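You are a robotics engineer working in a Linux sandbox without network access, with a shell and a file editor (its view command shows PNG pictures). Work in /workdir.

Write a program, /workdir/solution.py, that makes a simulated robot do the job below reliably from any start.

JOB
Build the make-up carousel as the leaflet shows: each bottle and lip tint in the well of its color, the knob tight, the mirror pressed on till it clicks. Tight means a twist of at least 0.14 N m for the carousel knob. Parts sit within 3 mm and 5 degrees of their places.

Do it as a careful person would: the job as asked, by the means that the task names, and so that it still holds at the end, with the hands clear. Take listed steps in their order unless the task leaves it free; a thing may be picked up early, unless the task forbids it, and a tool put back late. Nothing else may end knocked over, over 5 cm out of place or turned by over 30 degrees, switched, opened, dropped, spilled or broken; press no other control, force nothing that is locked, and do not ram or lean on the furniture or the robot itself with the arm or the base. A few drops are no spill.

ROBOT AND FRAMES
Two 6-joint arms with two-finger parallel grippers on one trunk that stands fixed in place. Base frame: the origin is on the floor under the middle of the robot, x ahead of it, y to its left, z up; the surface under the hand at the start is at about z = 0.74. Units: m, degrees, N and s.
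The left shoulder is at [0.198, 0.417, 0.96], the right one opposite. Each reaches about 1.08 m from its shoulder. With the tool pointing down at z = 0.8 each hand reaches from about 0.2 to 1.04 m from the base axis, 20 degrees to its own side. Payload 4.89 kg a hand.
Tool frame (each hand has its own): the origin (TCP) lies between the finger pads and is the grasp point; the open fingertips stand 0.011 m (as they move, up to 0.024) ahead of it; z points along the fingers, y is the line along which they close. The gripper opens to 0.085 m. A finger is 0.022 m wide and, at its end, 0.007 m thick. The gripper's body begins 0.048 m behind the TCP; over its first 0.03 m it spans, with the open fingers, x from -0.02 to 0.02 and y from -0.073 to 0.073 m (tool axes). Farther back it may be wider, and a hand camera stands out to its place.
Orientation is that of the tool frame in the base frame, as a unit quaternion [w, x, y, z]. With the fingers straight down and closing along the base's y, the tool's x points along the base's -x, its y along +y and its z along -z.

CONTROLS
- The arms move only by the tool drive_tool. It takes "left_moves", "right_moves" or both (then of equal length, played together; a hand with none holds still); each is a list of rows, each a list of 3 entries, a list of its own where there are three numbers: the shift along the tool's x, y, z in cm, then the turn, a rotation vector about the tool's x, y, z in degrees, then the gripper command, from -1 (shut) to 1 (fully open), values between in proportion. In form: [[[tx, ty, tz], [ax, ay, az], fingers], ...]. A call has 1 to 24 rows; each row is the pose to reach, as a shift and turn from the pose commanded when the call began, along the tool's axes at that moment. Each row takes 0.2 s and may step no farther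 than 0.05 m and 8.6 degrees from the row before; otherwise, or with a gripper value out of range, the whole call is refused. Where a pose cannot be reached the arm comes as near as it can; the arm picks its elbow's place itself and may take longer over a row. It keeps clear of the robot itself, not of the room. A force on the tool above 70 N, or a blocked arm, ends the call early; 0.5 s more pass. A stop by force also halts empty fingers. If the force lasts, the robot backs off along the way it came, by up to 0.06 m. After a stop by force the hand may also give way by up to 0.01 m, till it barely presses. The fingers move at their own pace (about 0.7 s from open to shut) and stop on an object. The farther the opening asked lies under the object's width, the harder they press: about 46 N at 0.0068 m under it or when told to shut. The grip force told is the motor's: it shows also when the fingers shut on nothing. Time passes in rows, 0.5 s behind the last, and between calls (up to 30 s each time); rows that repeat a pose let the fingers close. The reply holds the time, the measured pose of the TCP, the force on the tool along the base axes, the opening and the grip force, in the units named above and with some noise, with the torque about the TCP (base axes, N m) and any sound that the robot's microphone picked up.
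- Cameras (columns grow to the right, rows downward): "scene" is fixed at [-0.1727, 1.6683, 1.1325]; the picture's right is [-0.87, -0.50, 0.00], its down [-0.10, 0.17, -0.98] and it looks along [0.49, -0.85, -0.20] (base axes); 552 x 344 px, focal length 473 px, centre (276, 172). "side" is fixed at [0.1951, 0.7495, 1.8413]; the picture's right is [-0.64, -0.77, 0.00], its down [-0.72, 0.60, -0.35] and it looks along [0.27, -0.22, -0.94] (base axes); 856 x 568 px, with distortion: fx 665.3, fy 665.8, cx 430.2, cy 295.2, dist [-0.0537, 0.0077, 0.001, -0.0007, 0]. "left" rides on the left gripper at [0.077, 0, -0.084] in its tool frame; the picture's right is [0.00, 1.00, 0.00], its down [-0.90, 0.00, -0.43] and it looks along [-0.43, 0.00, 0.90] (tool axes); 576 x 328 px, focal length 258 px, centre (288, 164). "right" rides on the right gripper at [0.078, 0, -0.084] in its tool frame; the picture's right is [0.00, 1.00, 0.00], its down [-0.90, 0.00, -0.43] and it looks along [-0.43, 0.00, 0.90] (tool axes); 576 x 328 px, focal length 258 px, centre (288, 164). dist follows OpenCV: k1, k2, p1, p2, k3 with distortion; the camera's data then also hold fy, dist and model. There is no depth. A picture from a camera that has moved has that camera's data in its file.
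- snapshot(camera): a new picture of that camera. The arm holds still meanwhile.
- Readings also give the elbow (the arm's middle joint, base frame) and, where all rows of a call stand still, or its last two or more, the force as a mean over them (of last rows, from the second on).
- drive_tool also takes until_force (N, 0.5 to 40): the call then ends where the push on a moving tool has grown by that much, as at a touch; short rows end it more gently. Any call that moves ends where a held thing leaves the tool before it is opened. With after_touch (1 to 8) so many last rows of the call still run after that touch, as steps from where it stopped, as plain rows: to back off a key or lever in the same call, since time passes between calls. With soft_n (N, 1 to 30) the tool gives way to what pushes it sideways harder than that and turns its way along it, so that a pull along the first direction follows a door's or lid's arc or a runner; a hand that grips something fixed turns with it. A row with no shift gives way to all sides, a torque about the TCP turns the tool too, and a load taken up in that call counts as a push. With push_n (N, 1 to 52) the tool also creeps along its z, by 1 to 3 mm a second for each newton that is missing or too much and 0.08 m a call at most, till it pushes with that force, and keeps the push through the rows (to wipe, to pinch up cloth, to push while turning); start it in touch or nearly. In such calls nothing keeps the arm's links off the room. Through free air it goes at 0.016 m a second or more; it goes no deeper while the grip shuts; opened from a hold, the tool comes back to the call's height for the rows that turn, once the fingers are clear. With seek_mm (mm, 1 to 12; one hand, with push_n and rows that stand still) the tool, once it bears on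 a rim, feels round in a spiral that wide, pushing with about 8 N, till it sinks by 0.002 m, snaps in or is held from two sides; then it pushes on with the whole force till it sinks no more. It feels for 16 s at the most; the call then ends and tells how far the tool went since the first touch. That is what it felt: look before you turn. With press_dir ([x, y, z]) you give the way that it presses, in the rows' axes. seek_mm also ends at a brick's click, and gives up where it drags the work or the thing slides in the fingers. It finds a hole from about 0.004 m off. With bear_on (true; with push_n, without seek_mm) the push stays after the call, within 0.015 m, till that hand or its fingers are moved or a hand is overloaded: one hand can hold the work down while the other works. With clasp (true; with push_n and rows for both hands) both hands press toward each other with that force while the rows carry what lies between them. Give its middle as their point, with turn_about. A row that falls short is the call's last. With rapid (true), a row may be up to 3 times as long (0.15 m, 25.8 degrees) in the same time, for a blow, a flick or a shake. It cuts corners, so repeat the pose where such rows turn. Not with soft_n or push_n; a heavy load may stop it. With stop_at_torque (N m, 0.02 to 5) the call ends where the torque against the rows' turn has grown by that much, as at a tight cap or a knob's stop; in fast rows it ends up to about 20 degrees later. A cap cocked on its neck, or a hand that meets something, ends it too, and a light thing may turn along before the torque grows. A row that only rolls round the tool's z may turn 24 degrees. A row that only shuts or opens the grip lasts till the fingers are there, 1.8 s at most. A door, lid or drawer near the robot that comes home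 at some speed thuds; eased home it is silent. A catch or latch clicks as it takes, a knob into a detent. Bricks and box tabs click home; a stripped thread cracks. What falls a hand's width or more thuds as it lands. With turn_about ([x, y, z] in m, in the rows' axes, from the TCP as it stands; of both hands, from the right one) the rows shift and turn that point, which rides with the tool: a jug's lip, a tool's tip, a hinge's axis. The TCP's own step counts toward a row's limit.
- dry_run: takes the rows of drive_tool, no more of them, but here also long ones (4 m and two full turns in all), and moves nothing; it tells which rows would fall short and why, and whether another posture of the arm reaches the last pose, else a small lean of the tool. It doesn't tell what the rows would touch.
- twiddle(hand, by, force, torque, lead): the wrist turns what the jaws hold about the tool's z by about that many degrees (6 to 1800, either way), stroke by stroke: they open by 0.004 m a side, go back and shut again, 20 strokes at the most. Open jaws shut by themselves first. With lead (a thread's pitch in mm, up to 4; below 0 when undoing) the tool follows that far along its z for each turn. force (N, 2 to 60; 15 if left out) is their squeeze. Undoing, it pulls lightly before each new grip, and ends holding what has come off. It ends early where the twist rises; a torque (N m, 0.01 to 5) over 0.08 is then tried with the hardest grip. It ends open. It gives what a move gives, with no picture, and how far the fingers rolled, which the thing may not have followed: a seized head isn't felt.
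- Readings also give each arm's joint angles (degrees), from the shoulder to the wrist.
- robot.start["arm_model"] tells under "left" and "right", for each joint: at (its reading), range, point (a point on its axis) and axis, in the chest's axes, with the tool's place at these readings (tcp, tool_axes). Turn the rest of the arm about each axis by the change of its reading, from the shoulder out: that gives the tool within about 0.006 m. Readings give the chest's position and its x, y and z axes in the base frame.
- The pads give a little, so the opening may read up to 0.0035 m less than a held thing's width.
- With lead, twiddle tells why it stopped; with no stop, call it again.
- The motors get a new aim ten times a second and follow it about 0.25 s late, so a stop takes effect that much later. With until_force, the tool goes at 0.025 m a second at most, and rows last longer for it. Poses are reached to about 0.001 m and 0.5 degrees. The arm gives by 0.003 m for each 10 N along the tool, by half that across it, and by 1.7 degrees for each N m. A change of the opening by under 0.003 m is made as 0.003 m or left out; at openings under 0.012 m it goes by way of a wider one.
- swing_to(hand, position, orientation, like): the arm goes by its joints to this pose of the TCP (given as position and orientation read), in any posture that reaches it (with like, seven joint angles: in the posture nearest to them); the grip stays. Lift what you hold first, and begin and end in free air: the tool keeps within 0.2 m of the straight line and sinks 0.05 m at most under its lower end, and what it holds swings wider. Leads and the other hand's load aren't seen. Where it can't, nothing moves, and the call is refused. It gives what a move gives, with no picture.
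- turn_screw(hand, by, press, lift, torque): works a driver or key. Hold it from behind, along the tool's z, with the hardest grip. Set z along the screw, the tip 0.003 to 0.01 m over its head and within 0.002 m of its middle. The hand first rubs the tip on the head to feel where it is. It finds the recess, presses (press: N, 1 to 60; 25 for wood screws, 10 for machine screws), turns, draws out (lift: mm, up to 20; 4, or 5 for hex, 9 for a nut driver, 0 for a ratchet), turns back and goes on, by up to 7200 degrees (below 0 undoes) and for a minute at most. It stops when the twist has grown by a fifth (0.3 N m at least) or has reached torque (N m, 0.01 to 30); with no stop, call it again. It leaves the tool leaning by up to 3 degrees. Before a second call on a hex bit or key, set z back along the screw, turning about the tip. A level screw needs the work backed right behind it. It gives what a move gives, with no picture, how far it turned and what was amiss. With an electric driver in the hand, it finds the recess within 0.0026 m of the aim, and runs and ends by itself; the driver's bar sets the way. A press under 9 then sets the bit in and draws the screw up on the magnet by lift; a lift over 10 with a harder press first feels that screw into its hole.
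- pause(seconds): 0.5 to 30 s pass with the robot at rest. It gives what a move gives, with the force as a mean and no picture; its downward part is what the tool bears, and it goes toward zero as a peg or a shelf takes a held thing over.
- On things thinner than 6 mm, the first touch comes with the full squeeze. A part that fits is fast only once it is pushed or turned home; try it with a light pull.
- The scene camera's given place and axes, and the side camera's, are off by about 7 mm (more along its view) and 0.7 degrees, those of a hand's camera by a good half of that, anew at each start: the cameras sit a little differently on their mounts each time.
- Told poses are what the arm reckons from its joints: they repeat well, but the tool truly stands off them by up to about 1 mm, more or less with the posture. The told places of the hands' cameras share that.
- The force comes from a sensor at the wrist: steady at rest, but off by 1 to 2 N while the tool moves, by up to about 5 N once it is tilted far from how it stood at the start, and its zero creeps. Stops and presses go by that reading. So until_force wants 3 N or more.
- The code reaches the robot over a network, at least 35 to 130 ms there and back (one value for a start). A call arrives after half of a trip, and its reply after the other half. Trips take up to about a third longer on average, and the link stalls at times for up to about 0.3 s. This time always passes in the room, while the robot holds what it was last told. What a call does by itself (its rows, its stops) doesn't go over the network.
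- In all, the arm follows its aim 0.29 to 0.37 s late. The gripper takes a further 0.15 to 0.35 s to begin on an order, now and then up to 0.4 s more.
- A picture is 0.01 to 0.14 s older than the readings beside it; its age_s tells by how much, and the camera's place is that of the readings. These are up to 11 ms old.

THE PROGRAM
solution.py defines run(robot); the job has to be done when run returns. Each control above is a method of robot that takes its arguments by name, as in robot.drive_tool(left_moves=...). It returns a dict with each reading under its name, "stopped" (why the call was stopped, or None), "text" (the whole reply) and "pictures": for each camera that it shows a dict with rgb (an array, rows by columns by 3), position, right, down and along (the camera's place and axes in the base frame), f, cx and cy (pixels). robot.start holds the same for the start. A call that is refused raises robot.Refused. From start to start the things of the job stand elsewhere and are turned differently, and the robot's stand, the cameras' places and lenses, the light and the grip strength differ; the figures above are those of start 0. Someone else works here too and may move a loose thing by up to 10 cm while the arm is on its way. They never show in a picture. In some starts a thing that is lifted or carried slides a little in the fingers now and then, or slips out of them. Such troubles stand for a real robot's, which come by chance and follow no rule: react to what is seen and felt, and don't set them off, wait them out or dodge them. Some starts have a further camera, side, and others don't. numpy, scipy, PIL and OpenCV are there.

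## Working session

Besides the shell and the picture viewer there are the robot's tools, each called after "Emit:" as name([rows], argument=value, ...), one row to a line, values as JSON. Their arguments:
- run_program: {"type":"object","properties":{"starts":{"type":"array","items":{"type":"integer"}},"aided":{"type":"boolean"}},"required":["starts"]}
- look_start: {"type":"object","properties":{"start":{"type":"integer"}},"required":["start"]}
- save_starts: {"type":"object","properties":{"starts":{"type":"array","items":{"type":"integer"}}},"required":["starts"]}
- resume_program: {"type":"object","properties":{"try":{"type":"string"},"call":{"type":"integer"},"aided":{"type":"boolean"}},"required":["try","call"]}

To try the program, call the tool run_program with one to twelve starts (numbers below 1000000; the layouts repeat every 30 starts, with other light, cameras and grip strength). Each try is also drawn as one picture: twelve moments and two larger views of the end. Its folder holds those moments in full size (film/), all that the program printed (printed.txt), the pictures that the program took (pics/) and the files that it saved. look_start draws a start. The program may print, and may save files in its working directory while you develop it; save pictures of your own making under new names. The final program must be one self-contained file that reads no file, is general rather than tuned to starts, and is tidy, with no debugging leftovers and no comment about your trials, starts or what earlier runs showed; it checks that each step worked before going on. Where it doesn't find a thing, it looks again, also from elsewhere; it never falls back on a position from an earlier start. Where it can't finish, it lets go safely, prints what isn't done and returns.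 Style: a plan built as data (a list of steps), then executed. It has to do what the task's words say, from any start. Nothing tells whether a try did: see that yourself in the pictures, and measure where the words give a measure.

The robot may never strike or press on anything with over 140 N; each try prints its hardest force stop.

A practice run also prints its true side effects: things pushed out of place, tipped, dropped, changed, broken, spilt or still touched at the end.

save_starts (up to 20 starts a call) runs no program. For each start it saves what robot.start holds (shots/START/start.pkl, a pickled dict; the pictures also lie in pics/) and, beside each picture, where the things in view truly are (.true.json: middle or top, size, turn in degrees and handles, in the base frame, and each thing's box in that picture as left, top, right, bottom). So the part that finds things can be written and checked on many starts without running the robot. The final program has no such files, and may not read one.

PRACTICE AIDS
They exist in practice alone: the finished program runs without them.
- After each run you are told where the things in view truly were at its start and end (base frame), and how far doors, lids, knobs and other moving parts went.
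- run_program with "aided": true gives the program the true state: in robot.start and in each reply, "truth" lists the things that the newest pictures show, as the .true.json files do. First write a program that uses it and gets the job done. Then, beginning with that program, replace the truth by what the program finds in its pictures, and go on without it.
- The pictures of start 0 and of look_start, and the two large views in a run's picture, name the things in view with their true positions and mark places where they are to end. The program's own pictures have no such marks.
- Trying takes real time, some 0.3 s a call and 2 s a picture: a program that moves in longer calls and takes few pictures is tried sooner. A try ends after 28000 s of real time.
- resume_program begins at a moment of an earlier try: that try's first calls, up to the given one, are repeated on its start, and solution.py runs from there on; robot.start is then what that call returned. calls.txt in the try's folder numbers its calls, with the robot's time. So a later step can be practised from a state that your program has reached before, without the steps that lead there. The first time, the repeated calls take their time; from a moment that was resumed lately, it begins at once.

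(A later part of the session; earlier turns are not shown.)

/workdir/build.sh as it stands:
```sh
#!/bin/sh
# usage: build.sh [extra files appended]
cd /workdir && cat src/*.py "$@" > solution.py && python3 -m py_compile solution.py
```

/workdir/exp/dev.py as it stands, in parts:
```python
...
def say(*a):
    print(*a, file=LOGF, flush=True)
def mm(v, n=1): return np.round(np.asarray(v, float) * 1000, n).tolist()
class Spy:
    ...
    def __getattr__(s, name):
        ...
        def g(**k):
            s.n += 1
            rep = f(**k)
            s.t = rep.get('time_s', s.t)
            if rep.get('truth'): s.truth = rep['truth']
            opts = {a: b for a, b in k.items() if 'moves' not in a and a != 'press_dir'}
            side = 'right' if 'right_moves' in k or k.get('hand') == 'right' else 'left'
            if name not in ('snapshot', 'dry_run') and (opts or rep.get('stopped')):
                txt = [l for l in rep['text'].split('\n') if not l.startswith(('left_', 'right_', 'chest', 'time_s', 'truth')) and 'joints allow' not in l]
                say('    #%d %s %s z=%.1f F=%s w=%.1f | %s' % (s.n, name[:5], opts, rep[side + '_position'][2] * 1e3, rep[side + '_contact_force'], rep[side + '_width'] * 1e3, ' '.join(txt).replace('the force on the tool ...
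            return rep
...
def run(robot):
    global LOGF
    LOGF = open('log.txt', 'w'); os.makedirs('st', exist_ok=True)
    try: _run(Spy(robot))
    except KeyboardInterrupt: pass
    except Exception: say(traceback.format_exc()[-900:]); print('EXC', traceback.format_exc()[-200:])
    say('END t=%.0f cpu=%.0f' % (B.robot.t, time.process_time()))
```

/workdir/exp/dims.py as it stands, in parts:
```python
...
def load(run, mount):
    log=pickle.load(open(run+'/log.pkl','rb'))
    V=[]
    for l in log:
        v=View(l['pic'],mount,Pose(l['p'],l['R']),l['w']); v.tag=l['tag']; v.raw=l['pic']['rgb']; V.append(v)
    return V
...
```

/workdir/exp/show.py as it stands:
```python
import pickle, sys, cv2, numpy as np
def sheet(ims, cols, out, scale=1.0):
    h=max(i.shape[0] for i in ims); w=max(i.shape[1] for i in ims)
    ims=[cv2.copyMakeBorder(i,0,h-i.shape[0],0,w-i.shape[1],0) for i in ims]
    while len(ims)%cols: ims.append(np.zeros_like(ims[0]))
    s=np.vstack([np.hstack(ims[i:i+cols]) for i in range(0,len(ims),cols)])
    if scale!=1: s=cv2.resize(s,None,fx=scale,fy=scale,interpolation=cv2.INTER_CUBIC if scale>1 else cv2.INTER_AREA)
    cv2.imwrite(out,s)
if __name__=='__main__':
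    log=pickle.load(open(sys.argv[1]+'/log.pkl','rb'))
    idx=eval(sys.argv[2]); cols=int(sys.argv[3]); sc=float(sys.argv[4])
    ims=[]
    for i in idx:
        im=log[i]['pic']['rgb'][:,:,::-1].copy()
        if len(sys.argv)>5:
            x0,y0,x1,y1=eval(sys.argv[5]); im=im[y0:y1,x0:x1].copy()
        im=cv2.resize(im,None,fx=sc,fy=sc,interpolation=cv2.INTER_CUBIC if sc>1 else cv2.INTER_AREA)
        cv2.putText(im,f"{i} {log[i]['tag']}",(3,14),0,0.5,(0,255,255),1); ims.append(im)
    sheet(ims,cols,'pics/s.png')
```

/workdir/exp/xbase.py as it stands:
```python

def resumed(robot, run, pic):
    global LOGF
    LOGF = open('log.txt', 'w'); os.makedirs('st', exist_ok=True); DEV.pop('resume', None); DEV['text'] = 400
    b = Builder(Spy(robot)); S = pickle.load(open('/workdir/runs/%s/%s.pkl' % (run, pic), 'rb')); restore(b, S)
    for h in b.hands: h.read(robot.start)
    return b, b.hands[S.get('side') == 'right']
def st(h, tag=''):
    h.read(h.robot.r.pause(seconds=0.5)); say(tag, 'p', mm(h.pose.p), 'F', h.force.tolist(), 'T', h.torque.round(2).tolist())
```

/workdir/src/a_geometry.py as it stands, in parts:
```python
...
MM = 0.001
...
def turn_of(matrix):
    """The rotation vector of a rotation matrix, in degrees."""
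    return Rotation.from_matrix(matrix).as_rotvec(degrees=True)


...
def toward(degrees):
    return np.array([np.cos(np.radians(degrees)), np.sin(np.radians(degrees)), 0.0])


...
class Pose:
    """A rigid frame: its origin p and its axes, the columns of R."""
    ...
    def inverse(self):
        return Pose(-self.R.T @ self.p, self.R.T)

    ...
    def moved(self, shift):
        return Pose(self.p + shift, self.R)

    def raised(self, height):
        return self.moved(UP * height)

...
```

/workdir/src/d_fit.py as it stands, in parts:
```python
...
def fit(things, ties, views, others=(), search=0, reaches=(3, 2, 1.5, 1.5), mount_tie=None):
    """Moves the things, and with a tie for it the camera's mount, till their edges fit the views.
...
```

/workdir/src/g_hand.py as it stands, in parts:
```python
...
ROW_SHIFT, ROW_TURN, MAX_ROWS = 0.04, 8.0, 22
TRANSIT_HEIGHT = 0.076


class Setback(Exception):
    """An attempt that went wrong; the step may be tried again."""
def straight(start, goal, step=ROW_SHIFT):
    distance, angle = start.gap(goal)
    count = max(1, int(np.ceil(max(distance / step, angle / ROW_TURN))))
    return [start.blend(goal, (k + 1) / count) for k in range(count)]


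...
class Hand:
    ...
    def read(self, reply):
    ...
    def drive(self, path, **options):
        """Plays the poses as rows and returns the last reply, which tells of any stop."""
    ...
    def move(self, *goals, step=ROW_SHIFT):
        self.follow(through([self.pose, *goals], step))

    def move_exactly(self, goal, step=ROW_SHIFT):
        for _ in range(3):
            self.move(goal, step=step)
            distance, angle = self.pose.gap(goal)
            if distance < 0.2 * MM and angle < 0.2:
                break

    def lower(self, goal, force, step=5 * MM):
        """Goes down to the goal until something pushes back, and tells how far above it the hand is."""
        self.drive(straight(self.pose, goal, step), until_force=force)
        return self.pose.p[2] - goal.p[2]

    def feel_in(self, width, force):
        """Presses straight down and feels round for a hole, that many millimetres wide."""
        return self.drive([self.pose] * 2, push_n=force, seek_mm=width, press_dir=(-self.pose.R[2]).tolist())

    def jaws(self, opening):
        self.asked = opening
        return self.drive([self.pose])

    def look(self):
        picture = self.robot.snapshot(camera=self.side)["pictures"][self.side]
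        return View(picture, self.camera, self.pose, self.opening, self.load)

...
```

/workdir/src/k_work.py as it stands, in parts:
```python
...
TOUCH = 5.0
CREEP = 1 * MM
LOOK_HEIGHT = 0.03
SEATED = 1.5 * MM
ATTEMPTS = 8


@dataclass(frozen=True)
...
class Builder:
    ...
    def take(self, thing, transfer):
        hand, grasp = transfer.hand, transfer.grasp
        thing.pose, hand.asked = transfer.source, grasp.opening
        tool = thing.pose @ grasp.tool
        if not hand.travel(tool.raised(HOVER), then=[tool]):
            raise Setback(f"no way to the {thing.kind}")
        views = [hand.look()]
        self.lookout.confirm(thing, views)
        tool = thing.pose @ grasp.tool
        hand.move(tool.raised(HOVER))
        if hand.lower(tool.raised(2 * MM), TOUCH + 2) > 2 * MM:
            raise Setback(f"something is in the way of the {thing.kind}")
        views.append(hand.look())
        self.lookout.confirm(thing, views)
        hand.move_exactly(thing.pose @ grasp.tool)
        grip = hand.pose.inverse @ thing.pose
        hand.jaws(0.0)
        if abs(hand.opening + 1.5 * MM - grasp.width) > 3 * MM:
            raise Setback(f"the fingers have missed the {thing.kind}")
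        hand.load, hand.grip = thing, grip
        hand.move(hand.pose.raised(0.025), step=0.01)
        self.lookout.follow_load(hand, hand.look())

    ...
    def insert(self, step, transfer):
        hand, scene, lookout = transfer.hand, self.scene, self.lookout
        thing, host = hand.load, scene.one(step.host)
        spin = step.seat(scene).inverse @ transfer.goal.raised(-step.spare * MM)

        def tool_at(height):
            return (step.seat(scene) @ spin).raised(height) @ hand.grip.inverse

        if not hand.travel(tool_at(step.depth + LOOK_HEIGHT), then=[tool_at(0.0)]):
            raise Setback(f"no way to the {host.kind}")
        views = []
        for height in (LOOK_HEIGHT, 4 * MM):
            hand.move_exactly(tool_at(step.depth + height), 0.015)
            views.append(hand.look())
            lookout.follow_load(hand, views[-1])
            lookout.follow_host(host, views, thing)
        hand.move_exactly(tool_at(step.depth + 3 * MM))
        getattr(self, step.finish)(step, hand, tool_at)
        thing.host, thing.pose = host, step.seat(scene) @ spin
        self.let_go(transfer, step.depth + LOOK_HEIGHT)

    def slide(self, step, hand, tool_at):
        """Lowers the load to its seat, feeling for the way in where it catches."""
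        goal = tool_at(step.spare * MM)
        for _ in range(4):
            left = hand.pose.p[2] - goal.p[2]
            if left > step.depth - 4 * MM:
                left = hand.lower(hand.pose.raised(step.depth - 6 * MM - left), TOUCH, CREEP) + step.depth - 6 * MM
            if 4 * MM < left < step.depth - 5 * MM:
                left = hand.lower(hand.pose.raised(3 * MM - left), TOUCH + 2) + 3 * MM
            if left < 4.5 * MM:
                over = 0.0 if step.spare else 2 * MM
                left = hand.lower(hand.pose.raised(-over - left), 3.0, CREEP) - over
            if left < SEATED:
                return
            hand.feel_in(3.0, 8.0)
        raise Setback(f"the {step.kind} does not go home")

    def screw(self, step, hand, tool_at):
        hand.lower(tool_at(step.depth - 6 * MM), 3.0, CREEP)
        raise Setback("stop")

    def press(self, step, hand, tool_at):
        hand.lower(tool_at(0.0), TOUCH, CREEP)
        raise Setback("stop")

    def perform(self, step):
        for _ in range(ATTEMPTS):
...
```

Emit:
resume_program(try="010_start1", call=94, aided=true)

```text
start 1: the program ran to its end; ended at 214 s after 50 calls; force stops 0; side effects: mc bearing is still touched; picture: runs/012_start1/film.png
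truly, at the start (base frame, m): carousel foot middle [0.774, 0.16, 0.829], turned -135.0 degrees; turntable bearing middle [0.735, 0.388, 0.752], turned -163.0 degrees; large carousel tier middle [0.95, 0.315, 0.765], turned -135.0 degrees; carousel divider middle [0.509, -0.064, 0.773], turned -135.0 degrees; carousel divider middle [0.535, -0.089, 0.773], turned -135.0 degrees; carousel divider middle [0.56, -0.115, 0.773], turned -135.0 degrees; carousel divider middle [0.585, -0.14, 0.773], turned -135.0 degrees; red nail lacquer middle [0.675, 0.244, 0.779], turned 154.0 degrees; teal nail lacquer middle [0.887, 0.516, 0.779], turned 167.0 degrees; yellow nail lacquer middle [0.716, 0.283, 0.779], turned -133.0 degrees; blue nail lacquer middle [0.876, 0.439, 0.779], turned -135.0 degrees; carousel spacer middle [0.561, 0.006, 0.771], turned -160.0 degrees; small carousel tier middle [0.682, -0.003, 0.767], turned -135.0 degrees; pink lip tint middle [0.387, 0.017, 0.781], turned 138.0 degrees; orange lip tint middle [0.615, 0.273, 0.781], turned 146.0 degrees; purple lip tint middle [0.438, 0.074, 0.781], turned -111.0 degrees
truly, at the end (base frame, m): carousel foot middle [0.774, 0.16, 0.829], turned -135.0 degrees; turntable bearing middle [0.775, 0.16, 0.906], turned 168.0 degrees; large carousel tier middle [0.95, 0.315, 0.765], turned -135.0 degrees; carousel divider middle [0.509, -0.064, 0.773], turned -135.0 degrees; carousel divider middle [0.535, -0.089, 0.773], turned -135.0 degrees; carousel divider middle [0.56, -0.115, 0.773], turned -135.0 degrees; carousel divider middle [0.586, -0.14, 0.773], turned -135.0 degrees; red nail lacquer middle [0.675, 0.244, 0.779], turned 154.0 degrees; teal nail lacquer middle [0.887, 0.516, 0.779], turned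 167.0 degrees; yellow nail lacquer middle [0.716, 0.283, 0.779], turned -133.0 degrees; blue nail lacquer middle [0.876, 0.439, 0.779], turned -135.0 degrees; carousel spacer middle [0.561, 0.006, 0.771], turned -160.0 degrees; small carousel tier middle [0.682, -0.003, 0.767], turned -135.0 degrees; pink lip tint middle [0.388, 0.017, 0.781], turned 138.0 degrees; orange lip tint middle [0.615, 0.273, 0.781], turned 146.0 degrees; purple lip tint middle [0.438, 0.074, 0.781], turned -110.0 degrees
```

```bash
cd /workdir && cat $(ls -d runs/* | tail -1)/log.txt | head -40
```

```text
[0.0, -0.1, 0.0][1.4, 0.8, -0.6]
[0.0,-0.1,0.0][1.6,0.9,-0.6] [0.0,-0.1,0.0][1.8,1.0,-0.7] [0.5,0.5,-0.1][0.4,0.9,-0.4] [0.5,0.5,-0.1][0.5,0.7,-0.6] [1.1,0.3,0.4][-1.3,1.5,-1.1] [1.1,0.2,0.4][-1.4,1.1,-0.9]
[1.1,0.2,0.4][-1.3,1.3,-0.9] [0.7,0.1,0.3][-0.2,0.6,-0.6] [0.7,0.1,0.3][-0.1,0.7,-0.6] [0.7,0.1,0.3][1.1,1.3,-0.4] [0.7,0.1,0.2][1.2,0.9,-0.6] [-0.1,-0.5,0.0][1.5,1.3,-0.5] [-0.6,0.4,-0.2][1.7,1.1,-0.5] [-0.6,0.4,-0.2][1.4,1.0,-0.6] [-1.5,0.0,-0.2][1.4,0.6,-0.4] [-1.5,0.0,-0.3][1.4,0.9,-0.5] [-1.5,0.0,-0.3][1.7,0.7,-0.8] [-2.6,0.4,-0.4][1.7,1.5,-0.4]
[-2.6,0.4,-0.4][1.7,1.3,-0.5] [-1.4,0.1,0.3][1.5,0.9,-0.7] [-1.4,0.1,0.3][1.5,1.4,-0.5] [-1.4,0.1,0.3][1.4,1.2,-0.6] [-0.6,0.7,-0.1][1.5,1.0,-0.7] [-0.2,0.1,0.0][1.5,1.4,-0.6]
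[-0.2,0.0,0.0][1.7,1.1,-0.6] [-0.8,0.8,-0.2][1.4,1.1,-0.7] [-0.8,0.8,-0.2][1.3,0.9,-0.4] [-0.5,1.5,0.6][1.2,0.6,-0.5] [-0.6,1.5,0.2][1.2,1.1,-0.6] [-0.8,1.7,0.1][2.2,-1.3,-0.7]
[-0.8,1.7,0.1][2.2,-1.3,-0.4] [-0.6,1.6,-0.2][1.5,0.7,-0.8] [-0.6,1.6,-0.2][1.5,1.0,-0.9] [-0.2,0.7,-0.1][1.6,1.2,-0.4] [-0.2,0.7,-0.1][1.5,1.4,-0.7] [-0.2,0.7,-0.1][1.5,1.3,-0.8] [-0.4,-0.7,-0.6][1.8,1.2,-1.0] [-0.4,-0.7,-0.6][1.4,1.3,-0.6] [0.0,-1.3,0.2][1.1,1.4,-0.4] [0.0,-1.3,0.2][1.4,1.2,-0.7] [-0.1,-1.8,-0.1][1.1,1.6,-0.8] [-0.1,-1.8,-0.1][1.3,1.5,-0.9]
[-0.1,-1.8,-0.1][1.5,1.2,-0.6] [-0.1,-1.8,-0.1][1.4,1.3,-0.8] [-0.6,-1.0,-0.2][1.4,1.3,-0.6] [-0.6,-1.0,-0.2][1.4,1.1,-0.4] [-0.6,-1.0,-0.3][1.3,1.4,-0.7] [-0.1,0.4,-0.4][1.4,1.0,-0.5]
```

```bash
cd /workdir && cat > exp/x.py <<'E'
def run(robot):
    b, h = resumed(robot, '010_start1', 'st/026')
    h.move(h.pose.raised(0.04)); D = []
    def rel(tag, d, n=2, rot=(0, 0, 0), pre=[]):
        rep = robot.drive_tool(left_moves=pre + [[[x / 10 for x in d], list(rot), -1]] * n)
        D.append((tag, d, rep['left_position'], rep['left_orientation'], rep['left_joint angles']))
    for k in range(30): rel('y', (0, 0.2, 0))
    for k in range(15): rel('y', (0, -0.2, 0))
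    for k in range(20): rel('z', (0, 0, -0.2))
    for k in range(8): rel('back', (0, 0, 0), pre=[[[0, 0.5 * (-1) ** k, 0], [0, 0, 0], -1]] * 2)
    for k in range(8): rel('back2', (0, 0, 0), pre=[[[0, 0, -0.5], [0, 0, 0], -1]] * 2)
    for k in range(10): rel('big', (0, 3.0, 0))
    pickle.dump(D, open('D.pkl', 'wb'))
E
./build.sh exp/dev.py exp/xbase.py exp/x.py
```

```text
(no output)
```

Emit:
resume_program(try="010_start1", call=94, aided=true)

```text
start 1: the program ran to its end; ended at 249 s after 92 calls; force stops 0; side effects: mc bearing is still touched; picture: runs/013_start1/film.png
truly, at the start (base frame, m): carousel foot middle [0.774, 0.16, 0.829], turned -135.0 degrees; turntable bearing middle [0.735, 0.388, 0.752], turned -163.0 degrees; large carousel tier middle [0.95, 0.315, 0.765], turned -135.0 degrees; carousel divider middle [0.509, -0.064, 0.773], turned -135.0 degrees; carousel divider middle [0.535, -0.089, 0.773], turned -135.0 degrees; carousel divider middle [0.56, -0.115, 0.773], turned -135.0 degrees; carousel divider middle [0.585, -0.14, 0.773], turned -135.0 degrees; red nail lacquer middle [0.675, 0.244, 0.779], turned 154.0 degrees; teal nail lacquer middle [0.887, 0.516, 0.779], turned 167.0 degrees; yellow nail lacquer middle [0.716, 0.283, 0.779], turned -133.0 degrees; blue nail lacquer middle [0.876, 0.439, 0.779], turned -135.0 degrees; carousel spacer middle [0.561, 0.006, 0.771], turned -160.0 degrees; small carousel tier middle [0.682, -0.003, 0.767], turned -135.0 degrees; pink lip tint middle [0.387, 0.017, 0.781], turned 138.0 degrees; orange lip tint middle [0.615, 0.273, 0.781], turned 146.0 degrees; purple lip tint middle [0.438, 0.074, 0.781], turned -111.0 degrees
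truly, at the end (base frame, m): carousel foot middle [0.774, 0.16, 0.829], turned -135.0 degrees; turntable bearing middle [0.78, 0.193, 0.949], turned 168.0 degrees; large carousel tier middle [0.95, 0.315, 0.765], turned -135.0 degrees; carousel divider middle [0.509, -0.064, 0.773], turned -135.0 degrees; carousel divider middle [0.535, -0.089, 0.773], turned -135.0 degrees; carousel divider middle [0.56, -0.115, 0.773], turned -135.0 degrees; carousel divider middle [0.585, -0.14, 0.773], turned -135.0 degrees; red nail lacquer middle [0.675, 0.244, 0.779], turned 154.0 degrees; teal nail lacquer middle [0.887, 0.516, 0.779], turned 167.0 degrees; yellow nail lacquer middle [0.716, 0.283, 0.779], turned -133.0 degrees; blue nail lacquer middle [0.876, 0.439, 0.779], turned -135.0 degrees; carousel spacer middle [0.561, 0.006, 0.771], turned -160.0 degrees; small carousel tier middle [0.682, -0.003, 0.767], turned -135.0 degrees; pink lip tint middle [0.387, 0.017, 0.781], turned 138.0 degrees; orange lip tint middle [0.615, 0.273, 0.781], turned 146.0 degrees; purple lip tint middle [0.438, 0.074, 0.781], turned -111.0 degrees
```

```bash
cd /workdir/exp && cat > q.py <<'E'
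from lib import *
D=pickle.load(open(sorted(glob.glob('/workdir/runs/*/D.pkl'))[-1],'rb'))
P=[Pose(d[2],Rotation.from_quat([*d[3][1:],d[3][0]]).as_matrix()) for d in D]
aim=np.cumsum([d[1] for d in D],0)-D[0][1]; last=None
for d,p,a in zip(D,P,aim):
    r=P[0].inverse@p
    if last is None or np.linalg.norm(r.p-last)>0.00022 or d[0] not in 'yz': print(d[0],a.round(1),(r.p*1e3).round(1),turn_of(r.R).round(1),d[4])
    last=r.p
E
python3 q.py
```

```text
y [0. 0. 0.] [0. 0. 0.] [0. 0. 0.] [8.6, 28.1, 0.0, 99.4, 165.3, 86.1, -5.2]
y [0.  0.6 0. ] [-0.1  0.4 -0.6] [0. 0. 0.] [8.5, 28.0, 0.0, 99.4, 165.2, 86.1, -5.2]
y [0. 1. 0.] [-0.7  1.3 -0.2] [0. 0. 0.] [8.5, 28.1, 0.0, 99.3, 165.2, 86.0, -5.3]
y [0.  1.4 0. ] [ 0.1  2.  -0.4] [0. 0. 0.] [8.4, 28.0, 0.0, 99.5, 165.2, 86.0, -5.3]
y [0.  2.6 0. ] [-0.1  3.4 -0.2] [0. 0. 0.] [8.2, 28.0, 0.0, 99.5, 165.3, 85.9, -5.4]
y [0. 4. 0.] [ 0.3  4.9 -0.1] [0. 0. 0.] [8.1, 28.0, 0.0, 99.5, 165.3, 85.8, -5.5]
y [0.  5.4 0. ] [-0.2  5.5 -0.3] [0. 0. 0.] [8.0, 28.0, 0.0, 99.5, 165.2, 85.8, -5.6]
y [0.  4.6 0. ] [ 0.5  4.8 -0.6] [0. 0. 0.] [8.1, 28.0, 0.0, 99.6, 165.3, 85.8, -5.6]
y [0.  4.2 0. ] [-0.1  4.1 -0.1] [0. 0. 0.] [8.2, 28.1, 0.0, 99.4, 165.2, 85.9, -5.5]
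y [0.  3.2 0. ] [ 0.5  3.6 -0.5] [0. 0. 0.] [8.2, 28.0, 0.0, 99.6, 165.3, 85.9, -5.4]
y [0.  2.8 0. ] [-0.4  3.1 -0.3] [0. 0. 0.] [8.3, 28.0, 0.0, 99.4, 165.2, 85.9, -5.4]
z [ 0.   2.8 -1. ] [-0.3  2.5 -1.7] [0. 0. 0.] [8.3, 27.9, 0.0, 99.5, 165.1, 86.0, -5.4]
z [ 0.   2.8 -1.2] [ 0.2  3.3 -2. ] [0. 0. 0.] [8.2, 27.8, 0.0, 99.6, 165.2, 85.9, -5.4]
z [ 0.   2.8 -2. ] [-0.2  3.1 -2.5] [0. 0. 0.] [8.2, 27.8, 0.0, 99.6, 165.1, 85.9, -5.4]
z [ 0.   2.8 -3. ] [-0.3  2.6 -3.6] [0. 0. 0.] [8.3, 27.6, 0.0, 99.6, 165.0, 85.9, -5.4]
z [ 0.   2.8 -3.4] [ 0.2  3.1 -3.8] [0. 0. 0.] [8.2, 27.6, 0.0, 99.8, 165.1, 85.9, -5.4]
z [ 0.   2.8 -4. ] [-0.5  3.3 -4.6] [0. 0. 0.] [8.2, 27.5, 0.0, 99.7, 164.9, 85.9, -5.4]
back [ 0.   2.8 -4. ] [ 0.3  3.3 -4.3] [0. 0. 0.] [8.2, 27.5, 0.0, 99.8, 165.0, 85.9, -5.4]
back [ 0.   2.8 -4. ] [-0.4  3.3 -4.6] [0. 0. 0.] [8.2, 27.5, 0.0, 99.7, 164.9, 85.9, -5.4]
back [ 0.   2.8 -4. ] [-0.3  3.1 -4.2] [0. 0. 0.] [8.2, 27.5, 0.0, 99.7, 165.0, 85.9, -5.4]
back [ 0.   2.8 -4. ] [-0.1  2.8 -4. ] [0. 0. 0.] [8.3, 27.5, 0.0, 99.7, 165.0, 85.9, -5.4]
back [ 0.   2.8 -4. ] [-0.1  3.  -4.3] [0. 0. 0.] [8.2, 27.5, 0.0, 99.8, 165.0, 85.9, -5.4]
back [ 0.   2.8 -4. ] [ 0.   2.9 -4.1] [0. 0. 0.] [8.2, 27.5, 0.0, 99.7, 165.0, 85.9, -5.4]
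back [ 0.   2.8 -4. ] [-0.5  2.9 -4.6] [0. 0. 0.] [8.3, 27.5, 0.0, 99.7, 164.9, 85.9, -5.4]
back [ 0.   2.8 -4. ] [-0.3  3.  -4.3] [0. 0. 0.] [8.2, 27.5, 0.0, 99.7, 165.0, 85.9, -5.4]
back2 [ 0.   2.8 -4. ] [-0.5  3.  -4.6] [0. 0. 0.] [8.3, 27.5, 0.0, 99.7, 164.9, 85.9, -5.4]
back2 [ 0.   2.8 -4. ] [-0.2  3.  -4.3] [0. 0. 0.] [8.3, 27.5, 0.0, 99.7, 165.0, 85.9, -5.4]
back2 [ 0.   2.8 -4. ] [ 0.3  3.2 -4.5] [0. 0. 0.] [8.2, 27.5, 0.0, 99.8, 165.0, 85.9, -5.4]
back2 [ 0.   2.8 -4. ] [-0.4  3.  -4.7] [0. 0. 0.] [8.2, 27.5, 0.0, 99.7, 164.9, 85.9, -5.4]
back2 [ 0.   2.8 -4. ] [ 0.1  3.2 -4.4] [0. 0. 0.] [8.2, 27.5, 0.0, 99.8, 165.0, 85.9, -5.4]
back2 [ 0.   2.8 -4. ] [-0.1  3.2 -4.7] [0. 0. 0.] [8.2, 27.5, 0.0, 99.7, 165.0, 85.9, -5.4]
back2 [ 0.   2.8 -4. ] [ 0.2  3.1 -4.3] [0. 0. 0.] [8.3, 27.5, 0.0, 99.8, 165.0, 85.9, -5.4]
back2 [ 0.   2.8 -4. ] [-0.1  3.  -4.8] [0. 0. 0.] [8.3, 27.5, 0.0, 99.7, 164.9, 85.9, -5.4]
big [ 0.   5.8 -4. ] [-0.1  5.7 -4.6] [0. 0. 0.] [8.0, 27.4, 0.0, 99.8, 165.0, 85.8, -5.6]
big [ 0.   8.8 -4. ] [-0.2  8.4 -4.6] [0. 0. 0.] [7.7, 27.4, 0.0, 99.8, 165.0, 85.6, -5.8]
big [ 0.  11.8 -4. ] [-0.2 12.8 -4.3] [0. 0. 0.] [7.3, 27.4, 0.0, 99.9, 165.0, 85.3, -6.1]
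big [ 0.  14.8 -4. ] [-0.  15.4 -3.9] [0. 0. 0.] [7.0, 27.4, 0.0, 99.9, 165.0, 85.2, -6.4]
big [ 0.  17.8 -4. ] [-0.2 18.3 -3.9] [0. 0. 0.] [6.8, 27.4, 0.0, 100.0, 165.0, 85.0, -6.6]
big [ 0.  20.8 -4. ] [ 0.1 21.4 -4.5] [0. 0. 0.] [6.5, 27.2, 0.0, 100.1, 165.0, 84.8, -6.8]
big [ 0.  23.8 -4. ] [ 0.2 23.8 -4.1] [0. 0. 0.] [6.2, 27.3, 0.0, 100.1, 165.0, 84.7, -7.0]
big [ 0.  26.8 -4. ] [-0.1 26.8 -4.2] [0. 0. 0.] [5.9, 27.3, 0.0, 100.1, 165.0, 84.5, -7.3]
big [ 0.  29.8 -4. ] [ 0.  29.7 -4. ] [0. 0. 0.] [5.7, 27.3, 0.0, 100.2, 165.0, 84.3, -7.5]
big [ 0.  32.8 -4. ] [ 0.5 33.  -4.7] [0. 0. 0.] [5.3, 27.1, 0.0, 100.3, 165.0, 84.1, -7.7]
```

```bash
cd /workdir && cat > exp/x.py <<'E'
def run(robot):
    b, h = resumed(robot, '010_start1', 'st/026')
    p0 = h.pose.p + [-0.0014, -0.0003, 0]
    def rel(d):
        h.drive([h.pose.moved(np.array(d) * MM)] * 3); return '%s%s' % (mm(h.pose.p - p0), h.force.tolist())
    h.move_exactly(Pose(p0, h.pose.R))
    for k in range(4):
        left = h.lower(Pose(p0 - [0, 0, 0.04], h.pose.R), 4, CREEP * 2); say(mm(h.pose.p - p0))
        if left < 0.002: break
        h.move(Pose(p0 - [0, 0, 0.003], h.pose.R))
    for ax in (np.array([1., 0, 0]), np.array([0, 1., 0])):
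        for d, n in ((0.6, 5), (-0.6, 10), (0.6, 5)):
            say(' '.join(rel(ax * d) for k in range(n)).replace(', ', ','))
    h.look()
    left = h.lower(Pose(p0 - [0, 0, 0.14], h.pose.R), 5); st(h, 'bottom')
    h.look()
E
./build.sh exp/dev.py exp/xbase.py exp/x.py
```

```text
(no output)
```

Emit:
resume_program(try="010_start1", call=94, aided=true)

```text
start 1: the program ran to its end; ended at 209 s after 55 calls; force stops 0; side effects: mc bearing is still touched; picture: runs/014_start1/film.png
truly, at the start (base frame, m): carousel foot middle [0.774, 0.16, 0.829], turned -135.0 degrees; turntable bearing middle [0.735, 0.388, 0.752], turned -163.0 degrees; large carousel tier middle [0.95, 0.315, 0.765], turned -135.0 degrees; carousel divider middle [0.509, -0.064, 0.773], turned -135.0 degrees; carousel divider middle [0.535, -0.089, 0.773], turned -135.0 degrees; carousel divider middle [0.56, -0.115, 0.773], turned -135.0 degrees; carousel divider middle [0.585, -0.14, 0.773], turned -135.0 degrees; red nail lacquer middle [0.675, 0.244, 0.779], turned 154.0 degrees; teal nail lacquer middle [0.887, 0.516, 0.779], turned 167.0 degrees; yellow nail lacquer middle [0.716, 0.283, 0.779], turned -133.0 degrees; blue nail lacquer middle [0.876, 0.439, 0.779], turned -135.0 degrees; carousel spacer middle [0.561, 0.006, 0.771], turned -160.0 degrees; small carousel tier middle [0.682, -0.003, 0.767], turned -135.0 degrees; pink lip tint middle [0.387, 0.017, 0.781], turned 138.0 degrees; orange lip tint middle [0.615, 0.273, 0.781], turned 146.0 degrees; purple lip tint middle [0.438, 0.074, 0.781], turned -111.0 degrees
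truly, at the end (base frame, m): carousel foot middle [0.772, 0.16, 0.829], turned -135.0 degrees; turntable bearing middle [0.772, 0.16, 0.9], turned 168.0 degrees; large carousel tier middle [0.95, 0.315, 0.765], turned -135.0 degrees; carousel divider middle [0.509, -0.064, 0.773], turned -135.0 degrees; carousel divider middle [0.535, -0.089, 0.773], turned -135.0 degrees; carousel divider middle [0.56, -0.115, 0.773], turned -135.0 degrees; carousel divider middle [0.585, -0.14, 0.773], turned -135.0 degrees; red nail lacquer middle [0.675, 0.244, 0.779], turned 154.0 degrees; teal nail lacquer middle [0.887, 0.516, 0.779], turned 167.0 degrees; yellow nail lacquer middle [0.716, 0.283, 0.779], turned -133.0 degrees; blue nail lacquer middle [0.876, 0.439, 0.779], turned -135.0 degrees; carousel spacer middle [0.561, 0.006, 0.771], turned -160.0 degrees; small carousel tier middle [0.682, -0.003, 0.767], turned -135.0 degrees; pink lip tint middle [0.387, 0.017, 0.781], turned 138.0 degrees; orange lip tint middle [0.615, 0.273, 0.781], turned 146.0 degrees; purple lip tint middle [0.438, 0.074, 0.781], turned -111.0 degrees
```

```bash
cd /workdir && cat $(ls -d runs/* | tail -1)/log.txt | head -40
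```

```text
    #4 drive {'until_force': 4} z=920.1 F=[1.7, 1.0, 1.0] w=48.0 | stopped in row 5: TOUCH
[0.2, -0.0, -6.7]
    #6 drive {'until_force': 4} z=920.0 F=[1.4, 1.7, -0.4] w=48.0 | stopped in row 6: TOUCH
[0.6, -0.0, -6.8]
    #8 drive {'until_force': 4} z=920.3 F=[4.3, 0.1, -1.3] w=48.0 | stopped in row 6: TOUCH
[1.0, -0.2, -6.5]
    #10 drive {'until_force': 4} z=920.5 F=[4.0, 0.3, -2.9] w=48.0 | stopped in row 5: TOUCH
[0.5, 0.2, -6.3]
[-0.9,0.8,-5.1][1.6,0.8,-9.2] [-0.1,0.7,-5.7][1.2,1.1,-9.2] [0.5,0.5,-5.2][1.3,0.9,-9.6] [1.5,0.5,-5.8][0.9,1.4,-9.2] [2.0,0.4,-5.4][0.9,1.1,-9.7]
[1.3,0.7,-4.9][1.5,1.2,-9.4] [0.7,1.0,-5.6][1.6,1.3,-9.5] [0.7,0.9,-5.6][1.4,1.4,-9.3] [-1.0,0.6,-5.1][1.6,0.9,-9.2] [-1.0,0.7,-5.0][1.7,1.1,-9.1] [-2.4,0.4,-5.5][1.7,0.9,-9.2] [-2.4,0.4,-5.6][1.5,1.0,-9.3] [-2.8,0.9,-5.1][1.4,0.8,-9.1] [-4.5,0.6,-5.4][1.7,1.0,-8.7] [-4.5,0.5,-5.4][1.6,1.2,-8.8]
[-4.5,0.5,-5.4][1.6,1.3,-9.0] [-3.6,0.2,-5.8][1.7,1.2,-9.1] [-3.1,0.4,-5.3][1.7,0.8,-9.4] [-2.3,0.2,-5.0][1.3,1.0,-9.0] [-1.4,0.2,-5.7][1.2,1.3,-9.3]
[-1.2,0.8,-5.2][1.2,1.2,-9.1] [-1.1,1.5,-5.7][1.3,1.0,-9.0] [-1.6,1.9,-5.2][1.3,1.0,-9.0] [-1.3,2.6,-5.9][1.5,1.2,-9.1] [-1.2,3.6,-5.3][1.3,1.1,-9.3]
[-1.2,3.6,-5.3][1.4,1.2,-9.0] [-1.6,2.3,-5.4][1.4,1.2,-9.1] [-1.6,2.4,-5.4][1.5,1.3,-9.0] [-1.2,0.9,-4.7][1.6,1.0,-9.1] [-1.2,0.2,-5.4][1.7,1.1,-8.7] [-1.2,0.2,-5.4][1.7,1.2,-8.9] [-1.6,-1.0,-5.8][1.6,1.1,-9.0] [-1.6,-0.9,-5.8][1.6,1.3,-9.0] [-1.9,-2.2,-5.6][1.6,1.3,-9.0] [-1.9,-2.1,-5.5][1.7,1.4,-8.8]
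[-1.9,-2.1,-5.5][1.6,1.4,-8.8] [-1.5,-1.2,-5.2][1.4,0.9,-8.8] [-1.6,-1.3,-5.3][1.5,0.7,-8.8] [-1.4,-0.3,-5.8][1.3,0.7,-8.7] [-1.0,0.4,-5.4][1.3,1.0,-8.9]
    #53 drive {'until_force': 5} z=920.2 F=[0.3, 0.8, -0.2] w=48.0 | stopped in row 4: TOUCH
bottom p [764.6, 161.3, 920.3] F [4.5, 0.1, -0.2] T [-0.23, 0.16, -0.15]
```

```bash
cd /workdir/exp && python3 ov.py 014 "[1,2]" 2 3 190,0,390,240 n; cat ../runs/014_start1/pics/*left.true.json 2>/dev/null | head -c 600; ls ../runs/014_start1/pics ../runs/014_start1
```

```text
../runs/014_start1:
calls.txt
film
film.png
log.txt
pics
printed.txt
solution.py
st

../runs/014_start1/pics:
171_left.json
171_left.png
174_left.json
174_left.png
```

View /workdir/pics/a.png

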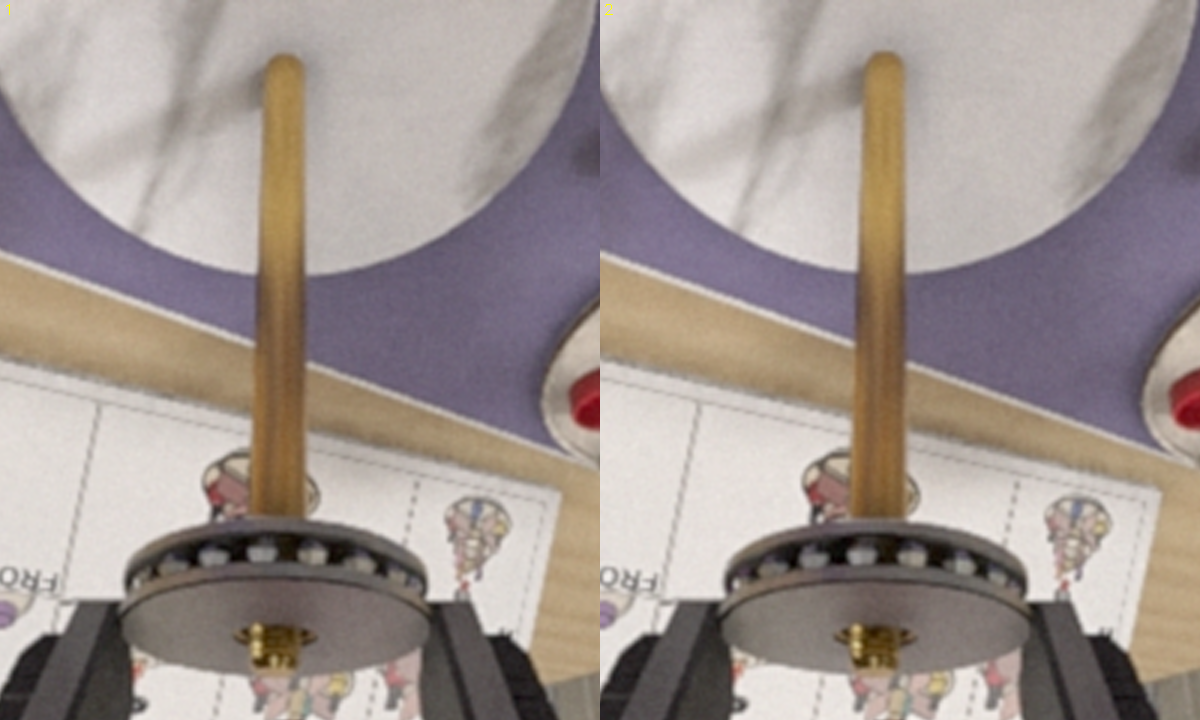

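```bash
cd /workdir && cat > exp/x.py <<'E'
def run(robot):
    b, h = resumed(robot, '010_start1', 'st/026')
    p0 = h.pose.p + [-0.0010, -0.0003, 0]
    def rel(d):
        h.drive([h.pose.moved(np.array(d) * MM)] * 3); return '%s%s' % (mm(h.pose.p - p0), h.force.tolist())
    h.move_exactly(Pose(p0 - [0, 0, 0.004], h.pose.R)); out = []
    for k in range(22):
        out.append(rel([0, 0, -1.2]))
        if h.force[2] > 48: break
    say(' '.join(out).replace(', ', ','))
    h.look()
E
./build.sh exp/dev.py exp/xbase.py exp/x.py
```

```text
(no output)
```

Emit:
resume_program(try="010_start1", call=94, aided=true)

```text
start 1: the program ran to its end; ended at 172 s after 26 calls; force stops 0; side effects: mc bearing is still touched; picture: runs/015_start1/film.png
truly, at the start (base frame, m): carousel foot middle [0.774, 0.16, 0.829], turned -135.0 degrees; turntable bearing middle [0.735, 0.388, 0.752], turned -163.0 degrees; large carousel tier middle [0.95, 0.315, 0.765], turned -135.0 degrees; carousel divider middle [0.509, -0.064, 0.773], turned -135.0 degrees; carousel divider middle [0.535, -0.089, 0.773], turned -135.0 degrees; carousel divider middle [0.56, -0.115, 0.773], turned -135.0 degrees; carousel divider middle [0.585, -0.14, 0.773], turned -135.0 degrees; red nail lacquer middle [0.675, 0.244, 0.779], turned 154.0 degrees; teal nail lacquer middle [0.887, 0.516, 0.779], turned 167.0 degrees; yellow nail lacquer middle [0.716, 0.283, 0.779], turned -133.0 degrees; blue nail lacquer middle [0.876, 0.439, 0.779], turned -135.0 degrees; carousel spacer middle [0.561, 0.006, 0.771], turned -160.0 degrees; small carousel tier middle [0.682, -0.003, 0.767], turned -135.0 degrees; pink lip tint middle [0.387, 0.017, 0.781], turned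 138.0 degrees; orange lip tint middle [0.615, 0.273, 0.781], turned 146.0 degrees; purple lip tint middle [0.438, 0.074, 0.781], turned -111.0 degrees
truly, at the end (base frame, m): carousel foot middle [0.774, 0.16, 0.829], turned -135.0 degrees; turntable bearing middle [0.773, 0.16, 0.888], turned 168.0 degrees; large carousel tier middle [0.95, 0.315, 0.765], turned -135.0 degrees; carousel divider middle [0.509, -0.064, 0.773], turned -135.0 degrees; carousel divider middle [0.535, -0.089, 0.773], turned -135.0 degrees; carousel divider middle [0.56, -0.115, 0.773], turned -135.0 degrees; carousel divider middle [0.585, -0.14, 0.773], turned -135.0 degrees; red nail lacquer middle [0.675, 0.244, 0.779], turned 154.0 degrees; teal nail lacquer middle [0.887, 0.516, 0.779], turned 167.0 degrees; yellow nail lacquer middle [0.716, 0.283, 0.779], turned -133.0 degrees; blue nail lacquer middle [0.876, 0.439, 0.779], turned -135.0 degrees; carousel spacer middle [0.561, 0.006, 0.771], turned -160.0 degrees; small carousel tier middle [0.682, -0.003, 0.767], turned -135.0 degrees; pink lip tint middle [0.387, 0.017, 0.781], turned 138.0 degrees; orange lip tint middle [0.615, 0.273, 0.781], turned 146.0 degrees; purple lip tint middle [0.438, 0.074, 0.781], turned -111.0 degrees
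```

```bash
cd /workdir && cat $(ls -d runs/* | tail -1)/log.txt | head -40
```

```text
[-0.3,0.9,-4.2][1.7,1.3,-0.7] [-0.9,0.6,-6.2][1.5,1.3,-0.4] [-0.9,0.5,-6.7][1.8,1.2,1.4] [-0.9,0.5,-6.7][1.9,1.1,2.6] [-0.9,0.5,-6.7][1.7,1.4,4.3] [-0.8,0.4,-6.9][1.0,1.5,7.6] [-0.8,0.4,-6.9][1.3,1.3,9.7] [-0.9,0.4,-6.9][1.2,1.2,11.6] [-0.9,0.5,-6.9][1.1,1.2,13.1] [-0.9,0.5,-7.0][1.0,1.3,15.2] [-0.9,0.5,-7.0][1.1,1.2,17.1] [-1.0,0.5,-7.0][1.1,1.4,18.9] [-0.8,0.3,-8.2][1.5,1.1,19.5] [-0.8,0.4,-9.2][1.0,0.7,19.8] [-0.6,0.4,-10.5][1.3,0.9,20.1] [-0.6,0.5,-12.1][1.1,0.9,19.8] [-0.7,0.4,-12.6][2.9,1.8,19.7] [-0.8,0.2,-13.9][2.5,2.2,19.8] [-0.7,0.4,-15.1][1.3,1.7,20.1] [-0.9,0.6,-16.2][4.4,0.3,20.1] [-0.9,0.3,-17.5][3.5,1.8,20.2] [-0.8,0.2,-18.5][3.3,2.1,19.9]
```

```bash
cd /workdir && python3 - <<'E'
p='/workdir/src/k_work.py'; s=open(p).read()
a=s.index('    def slide('); b=s.index('    def screw(')
s=s[:a]+'''    def slide(self, step, hand, tool_at):
        """Lowers the load to its seat, and presses it there if it is a tight fit."""
        goal = tool_at(step.spare * MM)
        self.find_way_in(step, hand, tool_at)
        if hand.pose.p[2] - goal.p[2] > 6 * MM:
            hand.lower(goal.raised(4 * MM), TOUCH)
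        if not step.spare:
            hand.lower(goal.raised(-3 * MM), 3.5, CREEP)
        else:
            hand.lower(goal, 3.5, CREEP)
        if hand.pose.p[2] - goal.p[2] > SEATED:
            hand.press_down(goal)
        print(step.kind, "left", round((hand.pose.p[2] - goal.p[2]) * 1000, 1))
        if hand.pose.p[2] - goal.p[2] > 2 * SEATED:
            raise Setback(f"the {step.kind} does not go home")

    def find_way_in(self, step, hand, tool_at):
        """Dips the load into its opening, a little to one side and another where it catches."""
        for offset in DIPS:
            inside = tool_at(step.depth - 5 * MM).moved(offset)
            hand.move(inside.raised(7 * MM))
            if hand.lower(inside, 3.5, CREEP) < 2.5 * MM:
                return
        raise Setback(f"the {step.kind} does not go in")

'''+s[b:]
s=s.replace('''        hand.move_exactly(tool_at(step.depth + 3 * MM))
''','').replace("hand.move_exactly(tool_at(step.depth + height), 0.015)","hand.move(tool_at(step.depth + height), step=0.015)")
s=s.replace('''        hand.move_exactly(thing.pose @ grasp.tool)
        grip = hand.pose.inverse @ thing.pose
''','''        hand.move(thing.pose @ grasp.tool)
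        off = (thing.pose @ grasp.tool).inverse @ hand.pose.p
        grip = Pose(-off * [1, 0, 1]) @ grasp.tool.inverse
''')
s=s.replace("ATTEMPTS = 8\n","ATTEMPTS = 8\nDIPS = [np.zeros(3)] * 2 + [toward(137.5 * k) * 0.45 * k ** 0.5 * MM for k in range(1, 14)]\n")
open(p,'w').write(s)
p='/workdir/src/g_hand.py'; s=open(p).read()
a=s.index('    def move_exactly('); b=s.index('    def lower(')
s=s[:a]+s[b:]
a=s.index('    def feel_in('); b=s.index('    def jaws(')
s=s[:a]+'''    def press_down(self, goal):
        """Pushes a tight part down to the goal or as far as it will go, and eases off again."""
        start = self.force[2]
        for _ in range(14):
            before = self.pose.p[2]
            self.drive(straight(self.pose, self.pose.raised(-np.clip(before - goal.p[2], 3 * MM, 0.05)), 5 * MM))
            if self.pose.p[2] - goal.p[2] < SEATED or self.force[2] - start > 52:
                break
        self.lower(self.pose.raised(-0.012), 6.0, 2 * MM)

'''+s[b:]
s=s.replace("TRANSIT_HEIGHT = 0.076\n","TRANSIT_HEIGHT = 0.076\nSEATED = 1.5 * MM\n")
open(p,'w').write(s)
p='/workdir/src/k_work.py'; s=open(p).read().replace("SEATED = 1.5 * MM\n",""); open(p,'w').write(s)
p='/workdir/exp/dev.py'; s=open(p).read()
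s=s.replace("def mm(","print = lambda *a: say('  >', *a)\ndef mm(").replace("print('EXC'","__builtins__['print']('EXC'") if False else s.replace("def mm(","import builtins\nprint = lambda *a: say('  >', *a)\ndef mm(").replace("print('EXC'","builtins.print('EXC'").replace("format_exc()[-900:]","format_exc()[-400:]").replace("[-200:])","[-100:])")
s=s.replace("(opts or rep.get('stopped'))","(opts or rep.get('stopped') or abs(rep[side + '_contact_force'][2]) > 9 or 'sound' in rep['text'])")
open(p,'w').write(s)
E
echo '{"resume":"010_start1","step":0,"until": 6, "text": 200}' > dev.json && ./build.sh exp/dev.py
```

```text
(no output)
```

Emit:
resume_program(try="010_start1", call=58, aided=true)

```text
start 1: the program crashed; ended at 103 s after 10 calls; force stops 0; side effects: none; picture: runs/016_start1/film.png
truly, at the start (base frame, m): carousel foot middle [0.774, 0.16, 0.829], turned -135.0 degrees; turntable bearing middle [0.735, 0.388, 0.752], turned -163.0 degrees; large carousel tier middle [0.95, 0.315, 0.765], turned -135.0 degrees; carousel divider middle [0.509, -0.064, 0.773], turned -135.0 degrees; carousel divider middle [0.535, -0.089, 0.773], turned -135.0 degrees; carousel divider middle [0.56, -0.115, 0.773], turned -135.0 degrees; carousel divider middle [0.585, -0.14, 0.773], turned -135.0 degrees; red nail lacquer middle [0.675, 0.244, 0.779], turned 154.0 degrees; teal nail lacquer middle [0.887, 0.516, 0.779], turned 167.0 degrees; yellow nail lacquer middle [0.716, 0.283, 0.779], turned -133.0 degrees; blue nail lacquer middle [0.876, 0.439, 0.779], turned -135.0 degrees; carousel spacer middle [0.561, 0.006, 0.771], turned -160.0 degrees; small carousel tier middle [0.682, -0.003, 0.767], turned -135.0 degrees; pink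 lip tint middle [0.387, 0.017, 0.781], turned 138.0 degrees; orange lip tint middle [0.615, 0.273, 0.781], turned 146.0 degrees; purple lip tint middle [0.438, 0.074, 0.781], turned -111.0 degrees
truly, at the end (base frame, m): carousel foot middle [0.774, 0.16, 0.829], turned -135.0 degrees; turntable bearing middle [0.735, 0.388, 0.752], turned -163.0 degrees; large carousel tier middle [0.95, 0.315, 0.765], turned -135.0 degrees; carousel divider middle [0.509, -0.064, 0.773], turned -135.0 degrees; carousel divider middle [0.535, -0.089, 0.773], turned -135.0 degrees; carousel divider middle [0.56, -0.115, 0.773], turned -135.0 degrees; carousel divider middle [0.585, -0.14, 0.773], turned -135.0 degrees; red nail lacquer middle [0.675, 0.244, 0.779], turned 154.0 degrees; teal nail lacquer middle [0.887, 0.516, 0.779], turned 167.0 degrees; yellow nail lacquer middle [0.716, 0.283, 0.779], turned -133.0 degrees; blue nail lacquer middle [0.876, 0.439, 0.779], turned -135.0 degrees; carousel spacer middle [0.561, 0.006, 0.771], turned -160.0 degrees; small carousel tier middle [0.682, -0.003, 0.767], turned -135.0 degrees; pink lip tint middle [0.387, 0.017, 0.781], turned 138.0 degrees; orange lip tint middle [0.615, 0.273, 0.781], turned 146.0 degrees; purple lip tint middle [0.438, 0.074, 0.781], turned -111.0 degrees
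Traceback (most recent call last):
  File "solution.py", line 1992, in run
    try: _run(Spy(robot))
         ~~~~^^^^^^^^^^^^
  File "solution.py", line 1904, in run
    builder.perform(step)
    ~~~~~~~~~~~~~~~^^^^^^
  File "solution.py", line 1985, in <lambda>
    self.perform = lambda step: None if any(step is s for s in done) else perform(step)
                                                                          ~~~~~~~^^^^^^
  File "solution.py", line 1949, in g
    try: r = f(self, *a, **k)
             ~^^^^^^^^^^^^^^^
  File "solution.py", line 1876, in perform
    if self.attempt(step):
       ~~~~~~~~~~~~^^^^^^
  File "solution.py", line 1768, in attempt
    lookout.inspect(hand, thing)
    ~~~~~~~~~~~~~~~^^^^^^^^^^^^^
  File "solution.py", line 1644, in inspect
    self.accept(thing, best)
    ~~~~~~~~~~~^^^^^^^^^^^^^
  File "solution.py", line 1948, in g
    fin = after(self, *a, **k)
  File "solution.py", line 1955, in t_accept
    say('  seen', thing.kind, '%.2f' % seen.score, delta(B.cur.pose, thing.pose, seen.pose), 't%.0f' % seen.pose.tilt); return lambda r: 0
    ~~~^^^^^^^^^^^^^^^^^^^^^^^^^^^^^^^^^^^^^^^^^^^^^^^^^^^^^^^^^^^^^^^^^^^^^^^^^^^^^^^^^^^^^^^^^^^^^^^^^^^^^^^^^^^^^^^
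  File "solution.py", line 1912, in say
    print(*a, file=LOGF, flush=True)
    ~~~~~^^^^^^^^^^^^^^^^^^^^^^^^^^^
TypeError: <lambda>() got an unexpected keyword argument 'file'

During handling of the above exception, another exception occurred:

Traceback (most recent call last):
  File "solution.py", line 1994, in run
    except Exception: say(traceback.format_exc()[-400:]); builtins.print('EXC', traceback.format_exc()[-100:])
                      ~~~^^^^^^^^^^^^^^^^^^^^^^^^^^^^^^^
  File "solution.py", line 1912, in say
    print(*a, file=LOGF, flush=True)
    ~~~~~^^^^^^^^^^^^^^^^^^^^^^^^^^^
TypeError: <lambda>() got an unexpected keyword argument 'file'
```

```bash
cd /workdir && cat > lg <<'E'
#!/bin/sh
# usage: lg [run prefix] -> compact log
cat $(ls -d /workdir/runs/${1}* | tail -1)/log.txt | sed "s/{'until_force': /uf/; s/} z/ z/; s/, /,/g; s/stopped in row/r/; s/-0\.0,/0,/g; s/-0\.0\]/0]/g; s/\b0\.0\b/0/g; s/^ *//; s/ drive / /" | grep -v pause | cut -c1-${2:-220}
E
chmod +x lg; ./lg | head -90
```

```text
(no output)
```

```bash
cd /workdir && sed -i 's/^    print(\*a, file=LOGF/    builtins.print(*a, file=LOGF/' exp/dev.py && ./build.sh exp/dev.py
```

```text
(no output)
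```

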